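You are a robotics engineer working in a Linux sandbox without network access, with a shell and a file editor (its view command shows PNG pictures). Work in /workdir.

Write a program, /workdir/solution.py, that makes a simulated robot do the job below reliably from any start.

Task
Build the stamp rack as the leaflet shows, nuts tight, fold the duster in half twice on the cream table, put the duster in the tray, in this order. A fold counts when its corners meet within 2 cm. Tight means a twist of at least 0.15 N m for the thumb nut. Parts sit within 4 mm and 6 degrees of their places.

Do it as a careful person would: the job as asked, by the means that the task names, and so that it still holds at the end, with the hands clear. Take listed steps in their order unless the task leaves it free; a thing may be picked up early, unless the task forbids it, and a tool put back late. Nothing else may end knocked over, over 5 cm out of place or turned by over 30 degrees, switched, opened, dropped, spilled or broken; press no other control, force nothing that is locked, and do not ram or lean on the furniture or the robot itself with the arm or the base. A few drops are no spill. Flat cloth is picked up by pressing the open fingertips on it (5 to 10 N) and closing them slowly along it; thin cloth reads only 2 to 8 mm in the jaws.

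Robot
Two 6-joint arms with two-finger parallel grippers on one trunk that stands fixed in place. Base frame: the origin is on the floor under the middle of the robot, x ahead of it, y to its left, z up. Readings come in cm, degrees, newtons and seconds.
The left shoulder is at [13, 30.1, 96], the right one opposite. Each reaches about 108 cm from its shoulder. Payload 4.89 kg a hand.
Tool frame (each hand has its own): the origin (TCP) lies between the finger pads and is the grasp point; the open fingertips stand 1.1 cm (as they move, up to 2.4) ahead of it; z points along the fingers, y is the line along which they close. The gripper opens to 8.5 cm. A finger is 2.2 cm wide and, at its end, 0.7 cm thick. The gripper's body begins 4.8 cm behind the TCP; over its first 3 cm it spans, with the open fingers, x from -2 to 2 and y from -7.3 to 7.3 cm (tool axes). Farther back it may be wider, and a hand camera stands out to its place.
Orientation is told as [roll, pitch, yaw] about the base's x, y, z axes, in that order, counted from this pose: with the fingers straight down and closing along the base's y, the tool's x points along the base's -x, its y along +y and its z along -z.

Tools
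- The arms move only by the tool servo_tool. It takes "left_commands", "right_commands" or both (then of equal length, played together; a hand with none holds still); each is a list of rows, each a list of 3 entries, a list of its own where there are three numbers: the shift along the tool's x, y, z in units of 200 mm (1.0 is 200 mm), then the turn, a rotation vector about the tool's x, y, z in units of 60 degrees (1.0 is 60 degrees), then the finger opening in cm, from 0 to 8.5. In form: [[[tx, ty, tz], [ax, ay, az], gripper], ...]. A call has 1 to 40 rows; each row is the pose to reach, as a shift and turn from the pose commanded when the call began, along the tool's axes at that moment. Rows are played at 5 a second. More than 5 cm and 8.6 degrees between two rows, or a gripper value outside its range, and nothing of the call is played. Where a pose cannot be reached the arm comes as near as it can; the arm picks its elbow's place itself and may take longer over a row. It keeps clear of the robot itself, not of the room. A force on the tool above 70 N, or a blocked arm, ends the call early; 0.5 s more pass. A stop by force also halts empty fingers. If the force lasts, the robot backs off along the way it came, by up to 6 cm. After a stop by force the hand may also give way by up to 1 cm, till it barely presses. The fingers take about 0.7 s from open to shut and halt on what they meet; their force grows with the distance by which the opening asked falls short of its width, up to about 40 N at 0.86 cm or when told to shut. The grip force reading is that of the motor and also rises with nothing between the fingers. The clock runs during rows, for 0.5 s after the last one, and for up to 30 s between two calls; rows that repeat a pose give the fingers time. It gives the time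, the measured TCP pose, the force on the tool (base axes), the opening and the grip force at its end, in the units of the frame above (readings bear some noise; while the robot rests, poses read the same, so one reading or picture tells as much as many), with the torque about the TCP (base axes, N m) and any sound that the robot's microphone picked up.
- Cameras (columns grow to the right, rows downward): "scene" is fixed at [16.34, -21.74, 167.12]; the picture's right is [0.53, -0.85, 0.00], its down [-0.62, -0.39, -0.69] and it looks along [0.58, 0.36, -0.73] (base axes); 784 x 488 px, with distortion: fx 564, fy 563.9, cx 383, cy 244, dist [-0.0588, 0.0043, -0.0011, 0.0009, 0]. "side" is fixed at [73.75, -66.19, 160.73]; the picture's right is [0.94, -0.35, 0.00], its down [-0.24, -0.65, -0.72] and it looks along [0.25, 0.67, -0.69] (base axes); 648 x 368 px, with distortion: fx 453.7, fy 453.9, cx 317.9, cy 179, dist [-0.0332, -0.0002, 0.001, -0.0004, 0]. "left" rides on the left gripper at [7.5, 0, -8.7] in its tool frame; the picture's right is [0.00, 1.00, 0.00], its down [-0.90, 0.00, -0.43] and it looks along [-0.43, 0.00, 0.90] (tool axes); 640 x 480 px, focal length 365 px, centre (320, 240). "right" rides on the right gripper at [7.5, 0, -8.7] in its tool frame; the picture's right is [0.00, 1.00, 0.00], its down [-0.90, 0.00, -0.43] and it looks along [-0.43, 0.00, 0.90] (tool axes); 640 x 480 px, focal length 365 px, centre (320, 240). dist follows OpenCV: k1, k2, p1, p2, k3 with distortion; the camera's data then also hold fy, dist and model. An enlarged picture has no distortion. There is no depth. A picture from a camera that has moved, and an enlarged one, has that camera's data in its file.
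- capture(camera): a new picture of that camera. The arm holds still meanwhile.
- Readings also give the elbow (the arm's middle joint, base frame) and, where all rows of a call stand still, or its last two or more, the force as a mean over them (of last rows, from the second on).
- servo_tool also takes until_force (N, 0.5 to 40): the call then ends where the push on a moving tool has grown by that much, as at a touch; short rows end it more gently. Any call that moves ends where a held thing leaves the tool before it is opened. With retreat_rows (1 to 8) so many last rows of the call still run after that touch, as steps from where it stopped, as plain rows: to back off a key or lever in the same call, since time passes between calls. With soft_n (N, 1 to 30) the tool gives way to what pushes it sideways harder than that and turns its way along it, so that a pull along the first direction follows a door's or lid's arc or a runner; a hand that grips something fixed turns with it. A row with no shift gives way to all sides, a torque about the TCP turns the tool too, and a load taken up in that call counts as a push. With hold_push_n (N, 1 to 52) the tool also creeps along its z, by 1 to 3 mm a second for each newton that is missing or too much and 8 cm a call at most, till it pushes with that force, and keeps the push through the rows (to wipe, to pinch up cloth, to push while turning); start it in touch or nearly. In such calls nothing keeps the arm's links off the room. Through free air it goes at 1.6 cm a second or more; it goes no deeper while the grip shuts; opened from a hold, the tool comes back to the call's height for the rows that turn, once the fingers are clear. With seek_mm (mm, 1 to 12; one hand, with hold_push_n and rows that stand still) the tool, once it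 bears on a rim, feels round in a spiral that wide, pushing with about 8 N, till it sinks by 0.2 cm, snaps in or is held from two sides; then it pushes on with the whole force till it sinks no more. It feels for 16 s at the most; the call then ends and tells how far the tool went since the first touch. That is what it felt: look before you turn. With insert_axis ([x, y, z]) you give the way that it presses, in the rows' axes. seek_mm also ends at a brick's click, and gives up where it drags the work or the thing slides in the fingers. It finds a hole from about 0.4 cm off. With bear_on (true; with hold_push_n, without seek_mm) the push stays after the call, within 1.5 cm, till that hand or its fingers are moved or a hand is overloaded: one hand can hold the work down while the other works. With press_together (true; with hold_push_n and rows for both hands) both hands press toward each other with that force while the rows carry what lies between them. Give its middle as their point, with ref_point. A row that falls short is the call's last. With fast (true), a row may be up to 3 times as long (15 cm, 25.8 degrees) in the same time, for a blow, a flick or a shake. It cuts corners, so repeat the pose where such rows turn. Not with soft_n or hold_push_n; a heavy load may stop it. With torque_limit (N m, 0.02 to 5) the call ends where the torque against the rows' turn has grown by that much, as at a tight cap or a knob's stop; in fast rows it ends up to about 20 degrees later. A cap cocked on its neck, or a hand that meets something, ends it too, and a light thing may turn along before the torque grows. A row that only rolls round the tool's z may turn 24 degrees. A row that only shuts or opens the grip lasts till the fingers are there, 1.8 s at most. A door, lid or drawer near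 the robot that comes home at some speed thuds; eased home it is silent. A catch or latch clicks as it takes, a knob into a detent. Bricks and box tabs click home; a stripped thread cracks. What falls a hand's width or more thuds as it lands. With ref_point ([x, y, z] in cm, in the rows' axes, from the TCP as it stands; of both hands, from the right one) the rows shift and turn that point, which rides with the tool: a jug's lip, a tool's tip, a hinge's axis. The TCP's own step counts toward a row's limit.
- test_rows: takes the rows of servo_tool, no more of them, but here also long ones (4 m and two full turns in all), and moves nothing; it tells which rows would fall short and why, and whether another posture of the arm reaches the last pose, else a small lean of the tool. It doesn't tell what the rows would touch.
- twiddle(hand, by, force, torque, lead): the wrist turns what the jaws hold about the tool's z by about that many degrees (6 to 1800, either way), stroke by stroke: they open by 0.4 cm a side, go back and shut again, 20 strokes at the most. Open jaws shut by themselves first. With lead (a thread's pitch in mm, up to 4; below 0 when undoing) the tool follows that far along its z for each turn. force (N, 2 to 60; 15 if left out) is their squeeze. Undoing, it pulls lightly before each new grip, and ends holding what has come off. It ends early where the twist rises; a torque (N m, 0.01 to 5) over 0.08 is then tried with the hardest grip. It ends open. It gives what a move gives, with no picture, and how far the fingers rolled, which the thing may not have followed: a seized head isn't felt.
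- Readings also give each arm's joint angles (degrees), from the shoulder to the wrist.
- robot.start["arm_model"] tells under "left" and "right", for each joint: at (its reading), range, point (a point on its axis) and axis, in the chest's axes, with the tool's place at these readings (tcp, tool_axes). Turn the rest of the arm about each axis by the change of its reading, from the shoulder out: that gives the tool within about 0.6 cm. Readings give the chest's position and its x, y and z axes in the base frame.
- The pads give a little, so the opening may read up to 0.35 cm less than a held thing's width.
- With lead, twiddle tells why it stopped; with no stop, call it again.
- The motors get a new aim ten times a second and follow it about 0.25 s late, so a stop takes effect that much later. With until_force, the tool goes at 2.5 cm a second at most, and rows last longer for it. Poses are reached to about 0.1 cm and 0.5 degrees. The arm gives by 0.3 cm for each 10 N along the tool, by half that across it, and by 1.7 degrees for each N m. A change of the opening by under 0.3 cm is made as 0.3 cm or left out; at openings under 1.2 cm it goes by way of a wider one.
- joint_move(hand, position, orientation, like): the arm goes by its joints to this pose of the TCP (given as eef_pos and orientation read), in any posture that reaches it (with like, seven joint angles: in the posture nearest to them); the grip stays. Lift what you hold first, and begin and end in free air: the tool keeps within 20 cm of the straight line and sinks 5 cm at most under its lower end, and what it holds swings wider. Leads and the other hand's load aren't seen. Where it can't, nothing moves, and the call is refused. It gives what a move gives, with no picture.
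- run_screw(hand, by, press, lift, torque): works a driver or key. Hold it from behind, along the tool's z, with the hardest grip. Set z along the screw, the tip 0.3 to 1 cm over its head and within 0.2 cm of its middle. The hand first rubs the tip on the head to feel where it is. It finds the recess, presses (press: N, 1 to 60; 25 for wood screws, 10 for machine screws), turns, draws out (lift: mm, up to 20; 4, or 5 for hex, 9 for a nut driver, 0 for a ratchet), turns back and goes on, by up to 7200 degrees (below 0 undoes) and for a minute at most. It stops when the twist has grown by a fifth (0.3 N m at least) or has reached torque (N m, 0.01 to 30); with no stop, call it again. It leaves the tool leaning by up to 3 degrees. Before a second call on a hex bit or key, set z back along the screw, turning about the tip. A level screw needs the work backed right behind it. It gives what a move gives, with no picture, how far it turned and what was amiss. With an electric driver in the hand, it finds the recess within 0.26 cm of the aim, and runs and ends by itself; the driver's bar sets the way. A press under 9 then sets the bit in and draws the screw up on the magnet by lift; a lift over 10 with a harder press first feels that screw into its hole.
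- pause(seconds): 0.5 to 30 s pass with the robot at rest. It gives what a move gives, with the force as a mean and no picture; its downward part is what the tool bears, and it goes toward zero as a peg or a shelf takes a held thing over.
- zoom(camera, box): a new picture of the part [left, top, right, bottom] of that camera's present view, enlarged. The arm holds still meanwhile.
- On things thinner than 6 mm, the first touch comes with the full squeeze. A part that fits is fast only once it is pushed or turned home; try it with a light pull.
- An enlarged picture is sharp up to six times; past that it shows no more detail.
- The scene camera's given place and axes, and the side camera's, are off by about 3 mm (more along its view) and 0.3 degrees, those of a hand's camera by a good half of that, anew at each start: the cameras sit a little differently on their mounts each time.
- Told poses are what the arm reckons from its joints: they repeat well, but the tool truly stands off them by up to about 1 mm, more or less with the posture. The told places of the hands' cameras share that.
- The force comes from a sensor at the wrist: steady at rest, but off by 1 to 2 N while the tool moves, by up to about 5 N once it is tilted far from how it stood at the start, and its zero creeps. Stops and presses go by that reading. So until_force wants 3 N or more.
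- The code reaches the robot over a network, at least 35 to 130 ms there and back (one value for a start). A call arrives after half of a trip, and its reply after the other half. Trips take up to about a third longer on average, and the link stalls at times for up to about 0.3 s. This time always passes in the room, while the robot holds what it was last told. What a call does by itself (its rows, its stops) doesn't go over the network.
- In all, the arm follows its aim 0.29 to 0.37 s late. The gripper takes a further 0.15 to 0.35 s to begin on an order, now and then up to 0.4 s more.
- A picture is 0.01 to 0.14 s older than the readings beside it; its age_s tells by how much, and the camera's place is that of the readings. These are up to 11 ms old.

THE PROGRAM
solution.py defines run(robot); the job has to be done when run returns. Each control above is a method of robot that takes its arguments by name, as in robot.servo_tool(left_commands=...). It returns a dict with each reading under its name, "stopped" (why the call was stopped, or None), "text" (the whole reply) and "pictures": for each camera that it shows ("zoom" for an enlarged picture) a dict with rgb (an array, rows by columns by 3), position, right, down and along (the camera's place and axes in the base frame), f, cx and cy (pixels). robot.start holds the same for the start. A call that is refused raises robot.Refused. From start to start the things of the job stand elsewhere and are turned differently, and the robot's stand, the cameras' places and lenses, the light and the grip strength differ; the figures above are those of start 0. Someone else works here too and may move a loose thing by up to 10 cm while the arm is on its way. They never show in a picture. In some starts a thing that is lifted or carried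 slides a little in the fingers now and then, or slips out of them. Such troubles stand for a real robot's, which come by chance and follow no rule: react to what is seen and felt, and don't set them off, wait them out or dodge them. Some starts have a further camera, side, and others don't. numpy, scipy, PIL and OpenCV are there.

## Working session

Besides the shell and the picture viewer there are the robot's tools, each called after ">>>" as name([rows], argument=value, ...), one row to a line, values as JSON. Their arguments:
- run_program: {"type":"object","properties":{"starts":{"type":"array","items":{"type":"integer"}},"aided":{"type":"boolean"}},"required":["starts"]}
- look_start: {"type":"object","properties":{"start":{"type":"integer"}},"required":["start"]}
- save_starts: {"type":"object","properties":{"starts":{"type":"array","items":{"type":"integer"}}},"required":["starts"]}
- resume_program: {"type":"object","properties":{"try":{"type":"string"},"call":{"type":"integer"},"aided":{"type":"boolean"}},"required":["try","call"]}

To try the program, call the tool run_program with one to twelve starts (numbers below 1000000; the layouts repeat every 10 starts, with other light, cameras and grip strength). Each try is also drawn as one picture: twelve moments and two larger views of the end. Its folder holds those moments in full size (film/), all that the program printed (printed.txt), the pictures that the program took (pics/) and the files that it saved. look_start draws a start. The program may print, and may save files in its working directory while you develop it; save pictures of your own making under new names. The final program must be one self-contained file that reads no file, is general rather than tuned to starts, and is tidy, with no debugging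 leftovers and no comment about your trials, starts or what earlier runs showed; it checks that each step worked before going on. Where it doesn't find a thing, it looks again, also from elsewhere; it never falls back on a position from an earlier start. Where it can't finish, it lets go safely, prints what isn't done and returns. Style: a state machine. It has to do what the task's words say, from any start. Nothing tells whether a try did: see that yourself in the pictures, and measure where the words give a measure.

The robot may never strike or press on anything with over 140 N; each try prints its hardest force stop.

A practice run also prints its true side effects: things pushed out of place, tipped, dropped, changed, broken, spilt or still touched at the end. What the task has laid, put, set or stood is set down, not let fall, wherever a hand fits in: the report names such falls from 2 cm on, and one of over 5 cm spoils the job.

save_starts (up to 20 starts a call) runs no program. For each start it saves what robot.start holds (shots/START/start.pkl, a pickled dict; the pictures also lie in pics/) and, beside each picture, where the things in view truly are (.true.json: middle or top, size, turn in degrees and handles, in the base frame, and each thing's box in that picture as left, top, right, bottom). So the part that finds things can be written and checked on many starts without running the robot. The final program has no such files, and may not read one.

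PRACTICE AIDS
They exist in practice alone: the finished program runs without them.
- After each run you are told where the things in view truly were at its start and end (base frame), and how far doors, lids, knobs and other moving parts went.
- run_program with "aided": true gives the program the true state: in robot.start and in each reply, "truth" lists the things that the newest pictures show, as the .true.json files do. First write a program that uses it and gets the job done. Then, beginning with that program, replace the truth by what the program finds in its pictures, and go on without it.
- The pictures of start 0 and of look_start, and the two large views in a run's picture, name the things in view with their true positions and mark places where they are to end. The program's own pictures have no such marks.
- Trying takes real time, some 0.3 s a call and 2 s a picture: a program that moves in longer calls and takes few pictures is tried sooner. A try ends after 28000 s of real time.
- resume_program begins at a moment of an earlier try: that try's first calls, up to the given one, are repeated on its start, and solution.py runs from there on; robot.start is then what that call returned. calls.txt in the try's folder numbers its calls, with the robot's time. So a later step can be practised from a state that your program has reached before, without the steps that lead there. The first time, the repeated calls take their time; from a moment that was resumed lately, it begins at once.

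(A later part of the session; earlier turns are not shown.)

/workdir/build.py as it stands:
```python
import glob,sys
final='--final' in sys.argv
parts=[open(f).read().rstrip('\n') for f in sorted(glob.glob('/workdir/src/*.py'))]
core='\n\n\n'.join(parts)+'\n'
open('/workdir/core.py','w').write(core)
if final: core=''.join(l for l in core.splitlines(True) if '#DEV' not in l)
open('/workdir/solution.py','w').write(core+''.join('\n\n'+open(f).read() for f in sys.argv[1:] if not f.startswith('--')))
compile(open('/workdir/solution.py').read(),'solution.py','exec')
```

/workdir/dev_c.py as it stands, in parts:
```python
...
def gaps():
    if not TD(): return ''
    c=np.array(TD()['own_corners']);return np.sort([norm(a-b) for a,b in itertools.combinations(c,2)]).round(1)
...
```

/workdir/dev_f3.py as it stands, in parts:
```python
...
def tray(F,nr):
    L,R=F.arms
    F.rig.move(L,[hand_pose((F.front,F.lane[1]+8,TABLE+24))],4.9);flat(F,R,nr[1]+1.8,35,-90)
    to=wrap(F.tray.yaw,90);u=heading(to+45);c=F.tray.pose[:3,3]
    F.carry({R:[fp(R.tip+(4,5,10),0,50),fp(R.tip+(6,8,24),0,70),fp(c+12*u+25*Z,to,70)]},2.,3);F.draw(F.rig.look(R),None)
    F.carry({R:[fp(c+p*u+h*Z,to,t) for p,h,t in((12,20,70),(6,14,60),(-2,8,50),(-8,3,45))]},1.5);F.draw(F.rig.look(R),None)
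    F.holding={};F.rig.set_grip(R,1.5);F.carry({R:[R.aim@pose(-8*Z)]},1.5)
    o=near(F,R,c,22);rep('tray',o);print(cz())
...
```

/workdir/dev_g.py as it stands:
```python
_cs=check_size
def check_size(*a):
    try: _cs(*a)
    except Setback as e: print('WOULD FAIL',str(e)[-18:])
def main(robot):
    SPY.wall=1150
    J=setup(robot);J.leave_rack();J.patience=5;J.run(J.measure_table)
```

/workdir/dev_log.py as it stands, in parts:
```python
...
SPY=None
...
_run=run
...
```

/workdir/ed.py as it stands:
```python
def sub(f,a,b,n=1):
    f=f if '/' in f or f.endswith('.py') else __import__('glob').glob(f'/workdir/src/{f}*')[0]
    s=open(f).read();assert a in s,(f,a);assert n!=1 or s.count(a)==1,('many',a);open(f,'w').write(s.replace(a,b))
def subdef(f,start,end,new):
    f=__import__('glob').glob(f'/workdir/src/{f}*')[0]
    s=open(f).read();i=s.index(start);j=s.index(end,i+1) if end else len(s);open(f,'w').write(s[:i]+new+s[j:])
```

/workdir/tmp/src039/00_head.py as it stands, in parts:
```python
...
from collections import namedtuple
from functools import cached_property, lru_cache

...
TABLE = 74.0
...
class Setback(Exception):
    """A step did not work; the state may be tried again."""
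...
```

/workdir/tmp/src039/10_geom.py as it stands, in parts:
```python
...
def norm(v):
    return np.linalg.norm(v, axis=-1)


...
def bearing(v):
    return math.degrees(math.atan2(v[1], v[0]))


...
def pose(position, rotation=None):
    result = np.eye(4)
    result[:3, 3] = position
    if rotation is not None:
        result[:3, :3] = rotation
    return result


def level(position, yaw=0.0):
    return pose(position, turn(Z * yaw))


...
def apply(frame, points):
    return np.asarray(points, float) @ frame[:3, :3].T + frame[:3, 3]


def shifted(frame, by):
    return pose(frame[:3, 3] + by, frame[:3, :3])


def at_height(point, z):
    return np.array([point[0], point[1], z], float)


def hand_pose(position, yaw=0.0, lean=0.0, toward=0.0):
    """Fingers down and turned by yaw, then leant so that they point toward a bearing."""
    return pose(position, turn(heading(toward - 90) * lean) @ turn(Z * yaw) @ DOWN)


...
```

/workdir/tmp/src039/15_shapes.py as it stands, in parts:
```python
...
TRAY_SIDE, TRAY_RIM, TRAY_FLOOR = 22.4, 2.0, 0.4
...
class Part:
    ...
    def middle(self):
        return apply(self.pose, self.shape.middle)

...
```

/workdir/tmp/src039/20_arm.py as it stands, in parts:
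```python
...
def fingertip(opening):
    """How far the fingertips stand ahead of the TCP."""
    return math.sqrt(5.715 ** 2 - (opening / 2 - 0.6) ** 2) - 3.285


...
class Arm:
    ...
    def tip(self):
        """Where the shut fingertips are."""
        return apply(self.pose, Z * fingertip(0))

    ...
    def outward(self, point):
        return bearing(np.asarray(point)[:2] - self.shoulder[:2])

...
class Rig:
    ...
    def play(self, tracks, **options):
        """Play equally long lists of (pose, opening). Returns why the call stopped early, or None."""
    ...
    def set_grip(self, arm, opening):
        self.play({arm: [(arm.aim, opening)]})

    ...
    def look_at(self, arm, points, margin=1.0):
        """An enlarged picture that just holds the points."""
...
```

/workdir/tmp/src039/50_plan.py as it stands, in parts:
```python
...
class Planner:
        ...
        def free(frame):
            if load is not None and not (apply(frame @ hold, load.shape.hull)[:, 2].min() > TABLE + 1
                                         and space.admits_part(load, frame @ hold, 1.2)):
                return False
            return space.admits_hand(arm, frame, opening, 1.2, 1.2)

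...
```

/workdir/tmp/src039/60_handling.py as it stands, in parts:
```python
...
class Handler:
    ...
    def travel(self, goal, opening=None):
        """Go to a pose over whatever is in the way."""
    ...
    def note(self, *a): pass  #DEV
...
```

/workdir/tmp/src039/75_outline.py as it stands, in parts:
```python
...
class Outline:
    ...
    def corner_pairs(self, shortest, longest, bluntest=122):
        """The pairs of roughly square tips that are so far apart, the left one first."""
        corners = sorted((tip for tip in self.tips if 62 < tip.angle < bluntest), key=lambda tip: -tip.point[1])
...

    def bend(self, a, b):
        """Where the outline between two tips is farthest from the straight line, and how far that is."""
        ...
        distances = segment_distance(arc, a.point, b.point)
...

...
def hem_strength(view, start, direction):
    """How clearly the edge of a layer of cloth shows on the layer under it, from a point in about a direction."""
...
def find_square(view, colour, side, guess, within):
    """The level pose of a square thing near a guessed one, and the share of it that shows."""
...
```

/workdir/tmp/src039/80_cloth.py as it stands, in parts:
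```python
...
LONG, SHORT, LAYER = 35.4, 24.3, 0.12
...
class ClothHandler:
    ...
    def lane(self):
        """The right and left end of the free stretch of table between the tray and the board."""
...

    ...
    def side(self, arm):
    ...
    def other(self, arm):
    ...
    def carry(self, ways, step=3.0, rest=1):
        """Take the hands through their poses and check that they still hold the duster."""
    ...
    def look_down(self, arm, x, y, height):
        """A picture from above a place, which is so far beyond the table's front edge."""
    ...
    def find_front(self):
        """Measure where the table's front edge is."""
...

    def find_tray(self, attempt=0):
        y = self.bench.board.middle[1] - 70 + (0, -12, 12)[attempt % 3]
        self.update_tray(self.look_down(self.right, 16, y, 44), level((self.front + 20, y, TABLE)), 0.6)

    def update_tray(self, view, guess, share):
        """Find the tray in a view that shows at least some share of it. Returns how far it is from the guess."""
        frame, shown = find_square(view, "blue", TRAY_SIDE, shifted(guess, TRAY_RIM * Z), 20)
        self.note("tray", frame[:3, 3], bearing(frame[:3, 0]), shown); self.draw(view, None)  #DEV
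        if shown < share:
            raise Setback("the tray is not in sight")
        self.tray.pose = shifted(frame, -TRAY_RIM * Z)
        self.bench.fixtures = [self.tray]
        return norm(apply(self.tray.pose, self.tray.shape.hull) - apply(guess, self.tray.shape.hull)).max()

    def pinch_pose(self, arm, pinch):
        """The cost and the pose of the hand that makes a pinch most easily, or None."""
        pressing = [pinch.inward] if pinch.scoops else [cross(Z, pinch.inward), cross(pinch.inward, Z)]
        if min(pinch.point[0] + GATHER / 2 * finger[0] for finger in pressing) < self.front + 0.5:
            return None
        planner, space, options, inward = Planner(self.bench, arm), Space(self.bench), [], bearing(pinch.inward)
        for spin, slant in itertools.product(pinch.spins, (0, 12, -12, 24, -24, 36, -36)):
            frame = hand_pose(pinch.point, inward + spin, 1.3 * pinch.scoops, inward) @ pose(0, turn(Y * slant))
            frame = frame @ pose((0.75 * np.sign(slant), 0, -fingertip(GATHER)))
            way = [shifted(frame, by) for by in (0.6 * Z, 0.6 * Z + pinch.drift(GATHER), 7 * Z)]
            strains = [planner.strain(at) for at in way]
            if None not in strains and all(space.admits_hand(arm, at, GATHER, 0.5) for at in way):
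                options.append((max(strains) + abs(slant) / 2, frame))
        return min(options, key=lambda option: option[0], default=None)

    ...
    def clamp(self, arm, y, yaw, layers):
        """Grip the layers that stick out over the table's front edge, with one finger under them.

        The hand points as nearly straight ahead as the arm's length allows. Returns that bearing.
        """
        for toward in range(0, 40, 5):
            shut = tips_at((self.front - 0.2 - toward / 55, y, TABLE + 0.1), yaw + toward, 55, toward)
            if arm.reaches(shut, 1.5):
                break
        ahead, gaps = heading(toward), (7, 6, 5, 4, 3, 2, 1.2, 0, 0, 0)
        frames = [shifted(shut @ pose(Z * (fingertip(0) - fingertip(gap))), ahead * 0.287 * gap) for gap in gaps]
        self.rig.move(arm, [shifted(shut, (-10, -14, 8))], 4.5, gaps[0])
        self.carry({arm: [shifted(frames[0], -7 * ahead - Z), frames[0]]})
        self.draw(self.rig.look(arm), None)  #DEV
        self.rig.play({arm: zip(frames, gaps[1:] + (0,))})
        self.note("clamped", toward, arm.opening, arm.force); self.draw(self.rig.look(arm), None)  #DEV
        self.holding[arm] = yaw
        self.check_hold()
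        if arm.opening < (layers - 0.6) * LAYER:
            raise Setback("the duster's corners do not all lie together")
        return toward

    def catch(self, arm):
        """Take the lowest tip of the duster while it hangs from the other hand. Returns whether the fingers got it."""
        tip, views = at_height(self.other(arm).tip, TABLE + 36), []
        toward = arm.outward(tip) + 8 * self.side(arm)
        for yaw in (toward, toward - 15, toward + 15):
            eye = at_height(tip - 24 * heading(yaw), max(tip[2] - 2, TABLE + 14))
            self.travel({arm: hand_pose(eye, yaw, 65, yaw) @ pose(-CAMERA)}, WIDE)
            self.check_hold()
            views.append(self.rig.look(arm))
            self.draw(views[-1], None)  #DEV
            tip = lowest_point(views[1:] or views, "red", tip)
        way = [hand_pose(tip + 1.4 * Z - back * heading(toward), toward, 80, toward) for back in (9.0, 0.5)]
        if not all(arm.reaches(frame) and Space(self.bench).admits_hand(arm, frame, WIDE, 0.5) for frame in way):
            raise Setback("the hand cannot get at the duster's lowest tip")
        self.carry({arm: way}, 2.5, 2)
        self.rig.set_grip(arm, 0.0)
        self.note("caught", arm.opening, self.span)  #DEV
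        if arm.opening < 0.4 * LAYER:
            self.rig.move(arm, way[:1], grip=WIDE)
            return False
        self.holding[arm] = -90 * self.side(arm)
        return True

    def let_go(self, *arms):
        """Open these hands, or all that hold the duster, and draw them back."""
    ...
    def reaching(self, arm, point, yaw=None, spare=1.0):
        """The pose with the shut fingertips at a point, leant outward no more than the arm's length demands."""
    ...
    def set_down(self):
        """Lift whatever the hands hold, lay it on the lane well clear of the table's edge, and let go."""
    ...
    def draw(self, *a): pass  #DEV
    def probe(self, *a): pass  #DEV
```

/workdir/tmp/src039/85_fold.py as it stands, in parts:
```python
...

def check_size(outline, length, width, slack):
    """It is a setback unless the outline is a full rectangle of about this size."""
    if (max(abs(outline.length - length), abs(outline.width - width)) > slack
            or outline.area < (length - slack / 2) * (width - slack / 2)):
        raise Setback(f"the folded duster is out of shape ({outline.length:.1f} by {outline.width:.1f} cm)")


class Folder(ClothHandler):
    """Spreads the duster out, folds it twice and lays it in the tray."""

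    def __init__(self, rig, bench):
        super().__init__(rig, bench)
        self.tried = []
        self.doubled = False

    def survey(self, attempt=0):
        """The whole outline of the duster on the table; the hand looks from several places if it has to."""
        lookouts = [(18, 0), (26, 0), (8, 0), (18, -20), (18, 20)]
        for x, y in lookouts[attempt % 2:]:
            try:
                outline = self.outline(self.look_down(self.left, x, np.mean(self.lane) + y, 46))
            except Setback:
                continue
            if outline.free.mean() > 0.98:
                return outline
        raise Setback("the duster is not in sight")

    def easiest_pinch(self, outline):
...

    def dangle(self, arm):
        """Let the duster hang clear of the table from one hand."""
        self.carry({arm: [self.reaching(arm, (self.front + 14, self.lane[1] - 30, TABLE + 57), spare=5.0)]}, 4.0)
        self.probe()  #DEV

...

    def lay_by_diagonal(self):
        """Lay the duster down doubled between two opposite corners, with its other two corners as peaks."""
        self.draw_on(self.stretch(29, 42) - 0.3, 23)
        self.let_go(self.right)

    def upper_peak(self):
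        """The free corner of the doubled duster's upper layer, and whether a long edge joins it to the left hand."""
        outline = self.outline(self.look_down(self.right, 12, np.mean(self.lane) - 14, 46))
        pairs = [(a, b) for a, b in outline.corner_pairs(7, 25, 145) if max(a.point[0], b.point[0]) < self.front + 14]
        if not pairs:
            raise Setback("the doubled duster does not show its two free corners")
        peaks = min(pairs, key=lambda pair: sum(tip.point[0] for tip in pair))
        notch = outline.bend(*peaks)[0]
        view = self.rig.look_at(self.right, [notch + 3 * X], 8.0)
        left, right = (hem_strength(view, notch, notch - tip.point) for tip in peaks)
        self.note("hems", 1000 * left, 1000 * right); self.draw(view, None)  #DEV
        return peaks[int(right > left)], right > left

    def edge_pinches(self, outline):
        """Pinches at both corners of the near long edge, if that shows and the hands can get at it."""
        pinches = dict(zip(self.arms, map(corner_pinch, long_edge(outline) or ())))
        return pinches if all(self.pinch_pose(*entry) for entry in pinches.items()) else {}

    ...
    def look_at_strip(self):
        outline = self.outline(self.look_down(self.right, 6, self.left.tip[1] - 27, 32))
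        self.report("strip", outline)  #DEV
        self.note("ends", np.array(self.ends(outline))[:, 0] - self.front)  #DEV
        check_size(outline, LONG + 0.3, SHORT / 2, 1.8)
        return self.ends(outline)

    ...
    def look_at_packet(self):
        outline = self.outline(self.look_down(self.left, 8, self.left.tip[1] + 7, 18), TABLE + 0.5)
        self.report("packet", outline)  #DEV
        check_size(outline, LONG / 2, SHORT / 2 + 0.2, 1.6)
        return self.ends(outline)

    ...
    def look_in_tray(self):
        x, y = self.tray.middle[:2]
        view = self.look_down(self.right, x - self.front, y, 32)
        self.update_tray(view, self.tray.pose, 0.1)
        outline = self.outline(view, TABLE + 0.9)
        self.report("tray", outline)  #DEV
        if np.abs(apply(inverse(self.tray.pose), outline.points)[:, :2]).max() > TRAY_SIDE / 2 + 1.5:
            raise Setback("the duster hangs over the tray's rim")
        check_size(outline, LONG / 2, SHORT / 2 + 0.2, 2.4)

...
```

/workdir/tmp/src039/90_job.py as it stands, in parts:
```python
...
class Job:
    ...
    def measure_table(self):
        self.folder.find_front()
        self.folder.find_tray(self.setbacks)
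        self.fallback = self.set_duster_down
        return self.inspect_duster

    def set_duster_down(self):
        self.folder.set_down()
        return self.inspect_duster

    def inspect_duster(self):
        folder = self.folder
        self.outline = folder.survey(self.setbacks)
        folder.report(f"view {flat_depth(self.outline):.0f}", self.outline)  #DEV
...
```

```bash
cd /workdir; export PYTHONPATH=$PYTHONPATH:/workdir; cat > tmp/e40.py <<'EOF'
from ed import *
sub('80','''        frames = [shifted(shut @ pose(Z * (fingertip(0) - fingertip(gap))), ahead * 0.287 * gap) for gap in gaps]
''','''        frames = [shifted(shut @ pose(Z * (fingertip(0) - fingertip(gap))), gap * (0.25 * ahead + 0.12 * Z))
                  for gap in gaps]
''')
sub('80','''[shifted(frames[0], -7 * ahead - Z), frames[0]]''','''[shifted(frames[0], -7 * ahead - 0.5 * Z), frames[0]]''')
sub('80','''        self.rig.play({arm: zip(frames, gaps[1:] + (0,))})
''','''        self.rig.play({arm: zip(frames, gaps[1:] + (0,))})
        self.rig.set_grip(arm, 0.0)
''')
sub('80','(layers - 0.6) * LAYER','0.7 * layers * LAYER')
sub('80','at_height(self.other(arm).tip, TABLE + 36)','at_height(self.other(arm).tip, TABLE + 29)')
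subdef('85','def check_size','class Folder','''def check_size(outline, length, slack):
    """It is a setback unless the outline fills the folded duster's rectangle and no layer sticks out of it far."""
    if outline.length > length + slack or outline.width > SHORT / 2 + 1.3 or outline.area < 0.945 * length * SHORT / 2:
        raise Setback(f"the folded duster is out of shape ({outline.length:.1f} by {outline.width:.1f} cm)")


''')
sub('85','check_size(outline, LONG + 0.3, SHORT / 2, 1.8)','check_size(outline, LONG, 3.0)')
sub('85','check_size(outline, LONG / 2, SHORT / 2 + 0.2, 1.6)','check_size(outline, LONG / 2, 0.8)')
sub('85','check_size(outline, LONG / 2, SHORT / 2 + 0.2, 2.4)','check_size(outline, LONG / 2, 0.55)')
subdef('85','    def dangle','    def lay_by_diagonal','''    def aloft(self, height):
        """A point over the lane that both hands can get at from the side."""
        return np.array([max(self.front + 14, 77), self.lane[1] - 30, TABLE + height])

    def dangle(self, arm):
        """Let the duster hang clear of the table from one hand."""
        self.carry({arm: [self.reaching(arm, self.aloft(57), spare=5.0)]}, 4.0)
        self.probe()  #DEV

    def hand_over(self, giver):
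        """Bring the lower hand up beside the upper one and let the duster swing over to it."""
        taker, point = self.other(giver), self.aloft(48)
        beside = point + max(self.span, 20) * (0.78 * self.side(giver) * Y + 0.35 * Z)
        self.carry({giver: [self.reaching(giver, beside)], taker: [shifted(taker.aim, point - taker.tip)]}, 4.0, 0)
        self.let_go(giver)

''')
subdef('85','    def upper_peak','    def edge_pinches','''    def upper_peak(self):
        """The free corner of the doubled duster's upper layer, and whether a long edge joins it to the left hand."""
        outline = self.outline(self.look_down(self.right, 12, np.mean(self.lane) - 14, 46))
        pairs = [(a, b) for a, b in outline.corner_pairs(7, 25, 145) if max(a.point[0], b.point[0]) < self.front + 14]
        if not pairs:
            peak = min(outline.tips, key=lambda tip: tip.point[0], default=None)
            if peak is None or not self.front < peak.point[0] < outline.points[:, 0].min() + 1 or peak.angle > 122:
                raise Setback("the doubled duster shows no free corner")
            return peak, abs(norm(peak.point - self.left.tip) - LONG) < 6
        peaks = min(pairs, key=lambda pair: sum(tip.point[0] for tip in pair))
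        notch = outline.bend(*peaks)[0]
        view = self.rig.look_at(self.right, [notch + 3 * X], 8.0)
        left, right = (hem_strength(view, notch, notch - tip.point) for tip in peaks)
        self.note("hems", 1000 * left, 1000 * right); self.draw(view, None)  #DEV
        return peaks[int(right > left)], right > left

''')
sub('80','level((self.front + 20, y, TABLE)), 0.6)','level((self.front + 20, y, TABLE)), 0.35)')
sub('90','''        self.folder.find_front()
        self.folder.find_tray(self.setbacks)
        self.fallback = self.set_duster_down
        return self.inspect_duster

    def set_duster_down(self):
        self.folder.set_down()
        return self.inspect_duster
''','''        self.folder.find_front()
        self.fallback = self.set_duster_down
        return self.find_tray

    def set_duster_down(self):
        self.folder.set_down()
        return self.find_tray

    def find_tray(self):
        self.folder.find_tray()
        return self.inspect_duster
''')
subdef('80','    def find_tray','    def update_tray','''    def find_tray(self):
        """Look for the tray to the right of the lane, from several places if need be."""
        for y in self.bench.board.middle[1] - np.array([70, 84, 56]):
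            view = self.look_down(self.right, 16, y, 44)
            if self.update_tray(view, level((self.front + 20, y, TABLE)), 0.4) is not None:
                return
        raise Setback("the tray is not in sight")

''')
subdef('80','    def update_tray','    def pinch_pose','''    def update_tray(self, view, guess, share):
        """Find the tray if a view shows some share of it. Returns how far it is from the guess, or None."""
        frame, shown = find_square(view, "blue", TRAY_SIDE, shifted(guess, TRAY_RIM * Z), 20)
        self.note("tray", frame[:3, 3], bearing(frame[:3, 0]), shown); self.draw(view, None)  #DEV
        if shown < share:
            return None
        self.tray.pose = shifted(frame, -TRAY_RIM * Z)
        self.bench.fixtures = [self.tray]
        return norm(apply(self.tray.pose, self.tray.shape.hull) - apply(guess, self.tray.shape.hull)).max()

''')
EOF
python3 tmp/e40.py; grep -n "update_tray" src/*; grep -h " tray \[" runs/039_start11[2459]/log.txt | cut -c1-90; cat tmp/fake_main.py
```

```text
src/80_cloth.py:118:            if self.update_tray(view, level((self.front + 20, y, TABLE)), 0.4) is not None:
src/80_cloth.py:122:    def update_tray(self, view, guess, share):
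src/85_fold.py:226:            if self.update_tray(self.rig.look(arm), self.tray.pose, 0.02) < 2.5:
src/85_fold.py:236:        self.update_tray(view, self.tray.pose, 0.1)
[15 13s] tray [ 77.85 -14.02  76.  ] 39.00 0.99
[121 249s] tray [ 77.85 -14.02  76.  ] 39.00 0.99
[129 265s] tray [ 77.09 -13.65  76.  ] 45.00 0.39
[135 278s] tray [ 77.83 -13.85  76.  ] 39.00 0.55
[25 43s] tray [ 86.52 -19.28  76.  ] -18.00 0.95
[145 293s] tray [ 86.52 -19.28  76.  ] -18.00 0.94
[153 310s] tray [ 87.08 -18.99  76.  ] -18.00 0.47
[159 324s] tray [ 87.08 -19.28  76.  ] -18.00 0.55
[25 40s] tray [ 78.27 -20.28  76.  ] 6.00 1.00
[145 285s] tray [ 78.27 -20.28  76.  ] 6.00 1.00
[153 301s] tray [ 78.31 -19.83  76.  ] 6.00 0.34
[159 314s] tray [ 78.08 -20.12  76.  ] 6.00 0.56
[25 43s] tray [ 81.77 -14.37  76.  ] 15.00 0.99
[131 268s] tray [ 81.77 -14.37  76.  ] 15.00 0.99
[139 284s] tray [ 81.72 -13.92  76.  ] 18.00 0.40
[145 297s] tray [ 81.88 -14.15  76.  ] 15.00 0.55

for k,(tx,ty,x,y,a) in enumerate(LAY):
    J=S.resumed(Rb(),(tx-24,ty+31),(tx-6,ty+18),0,(x,y),a);F=J.folder;L,R=F.arms;S.SPY=S.Spy(F.rig.robot);F.rig.look=lambda *a:0;F.update_tray=lambda *a:0;print('layout',k)
    F.look_down(L,6,np.mean(F.lane),30);F.find_tray();F.look_down(L,12,np.mean(F.lane),46)
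    m=np.array([F.front+12,np.mean(F.lane),74.2]);P={L:S.Pinch(m,16*Y,-Y,(0,)),R:S.Pinch(m,-16*Y,Y,(0,180))}
    F.travel({a:shifted(f,9*Z) for a,f in F.pinch_poses(P).items()},5.);F.pinch(P)
    F.draw_on(F.stretch(19,32),8);F.let_go(R);F.look_down(R,6,L.tip[1]-27,32);e=L.tip-33.6*Y,L.tip+1.8*Y;print(' flip')
    F.fold_across(*e);F.look_down(L,8,L.tip[1]+7,18);print(' tray');F.put_in_tray(e[0]);F.look_down(R,x-F.front,y,32);J.stand_clear();F.holding={L:-90};F.set_down();F.holding={R:90};F.set_down()
```

```bash
cd /workdir; export PYTHONPATH=$PYTHONPATH:/workdir; cat > tmp/e41.py <<'EOF'
from ed import *
subdef('80','    def find_tray','    def pinch_pose','''    def find_tray(self):
        """Look for the tray to the right of the lane, from several places if need be."""
        for y in self.bench.board.middle[1] - np.array([70, 84, 56]):
            with suppress(Setback):
                return self.update_tray(self.look_down(self.right, 16, y, 44), level((self.front + 20, y, TABLE)), 0.4)
        raise Setback("the tray is nowhere to be found")

    def update_tray(self, view, guess, share):
        """Find the tray in a view that shows at least some share of it. Returns how far it is from the guess."""
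        frame, shown = find_square(view, "blue", TRAY_SIDE, shifted(guess, TRAY_RIM * Z), 20)
        self.note("tray", frame[:3, 3], bearing(frame[:3, 0]), shown); self.draw(view, None)  #DEV
        if shown < share:
            raise Setback("the tray is not in sight")
        self.tray.pose = shifted(frame, -TRAY_RIM * Z)
        self.bench.fixtures = [self.tray]
        return norm(apply(self.tray.pose, self.tray.shape.hull) - apply(guess, self.tray.shape.hull)).max()

''')
sub('85','''            try:
                outline = self.outline(self.look_down(self.left, x, np.mean(self.lane) + y, 46))
            except Setback:
                continue
            if outline.free.mean() > 0.98:
                return outline
''','''            with suppress(Setback):
                outline = self.outline(self.look_down(self.left, x, np.mean(self.lane) + y, 46))
                if outline.free.mean() > 0.98:
                    return outline
''')
sub('00','from functools import','from contextlib import suppress\nfrom functools import')
EOF
python3 tmp/e41.py; cat >> tmp/fake_main.py <<'EOF'

    for G,T in((L,R),(R,L)):
      for span in (20,28,42):
        F.holding={G:-90*F.side(G)};F.dangle(G);tip=G.tip-span*Z;tw=T.outward(tip)+8*F.side(T);F.travel({T:hand_pose(tip,tw,80,tw)},0.);F.holding[T]=-90*F.side(T);F.hand_over(G);F.dangle(T)
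EOF
python3 build.py dev_log.py dev_c.py dev_g.py; cat tmp/fake.py | head -40; python3 tmp/fake.py 2>&1 | tail -40
```

```text
# kinematic fake robot: checks rows and flow with canned pictures
import sys;sys.path.insert(0,'/workdir')
import solution as S, numpy as np, pickle
from dev import *
class Rb:
    class Refused(Exception): pass
    start=ST0
    def __init__(s): s.p={'left':LEFT.pose,'right':RIGHT.pose};s.g={'left':8.5,'right':8.5}
    def servo_tool(s,**k):
        r=dict(ST0,stopped=None,text='')
        for side in s.p:
            p0=last=s.p[side]
            for t,a,g in k.get(side+'_commands',[]):
                p=p0@pose(np.array(t)*20,turn(np.array(a)*60));assert norm(p[:3,3]-last[:3,3])<=(15 if k.get('fast') else 5) and norm(turn_vector(last[:3,:3].T@p[:3,:3]))<8.6 and 0<=g<=8.5
                if not (LEFT if side=='left' else RIGHT).reaches(p,-.3): print('unreach',side,p[:3,3])
                last=p;s.g[side]=g
            s.p[side]=last;r[side+'_eef_pos']=last[:3,3];r[side+'_orientation']=Rotation.from_matrix(last[:3,:3]@DOWN).as_euler('xyz',degrees=True);r[side+'_opening']=max(s.g[side],.5)
        return r


S.TD=lambda:None;S.print=lambda *a:0;S.ClothHandler.draw=lambda *a:0;S.ClothHandler.probe=lambda *a:0
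LAY=[(98.5,29,82.2,-10,-65),(103.5,24,81.7,-15.4,-84),(98.5,24,77.7,-13.8,-51),(103.5,19,85.1,-16.9,-79),(103.5,19,86.6,-19.5,-107),(98.5,19,78.1,-20.2,-84),(98.5,24,78.1,-15.1,-103),(98.5,29,80,-9.5,-87),(98.5,34,76.2,-5.1,-70),(98.5,24,81.6,-14.4,-73)]
exec(open('tmp/fake_main.py').read())
layout 0
 flip
 tray
layout 1
 flip
 tray
layout 2
 flip
 tray
layout 3
 flip
 tray
layout 4
 flip
 tray
layout 5
 flip
 tray
layout 6
 flip
 tray
layout 7
 flip
 tray
layout 8
 flip
unreach right [53.89 16.51 77.18]
unreach right [52.55 16.51 77.18]
unreach right [51.55 16.51 78.18]
unreach right [50.55 16.51 79.18]
unreach right [49.55 16.51 80.18]
unreach right [48.55 16.51 81.18]
unreach right [48.55 16.51 84.78]
unreach right [48.55 16.51 88.39]
unreach right [48.55 16.51 92.  ]
 tray
layout 9
 flip
 tray
```

```bash
cd /workdir; cat > dev_f.py <<'EOF'
def main(robot):
    SPY.wall=2900
    _run(robot)
EOF
python3 build.py dev_log.py dev_c.py dev_f.py
```

```text
(no output)
```

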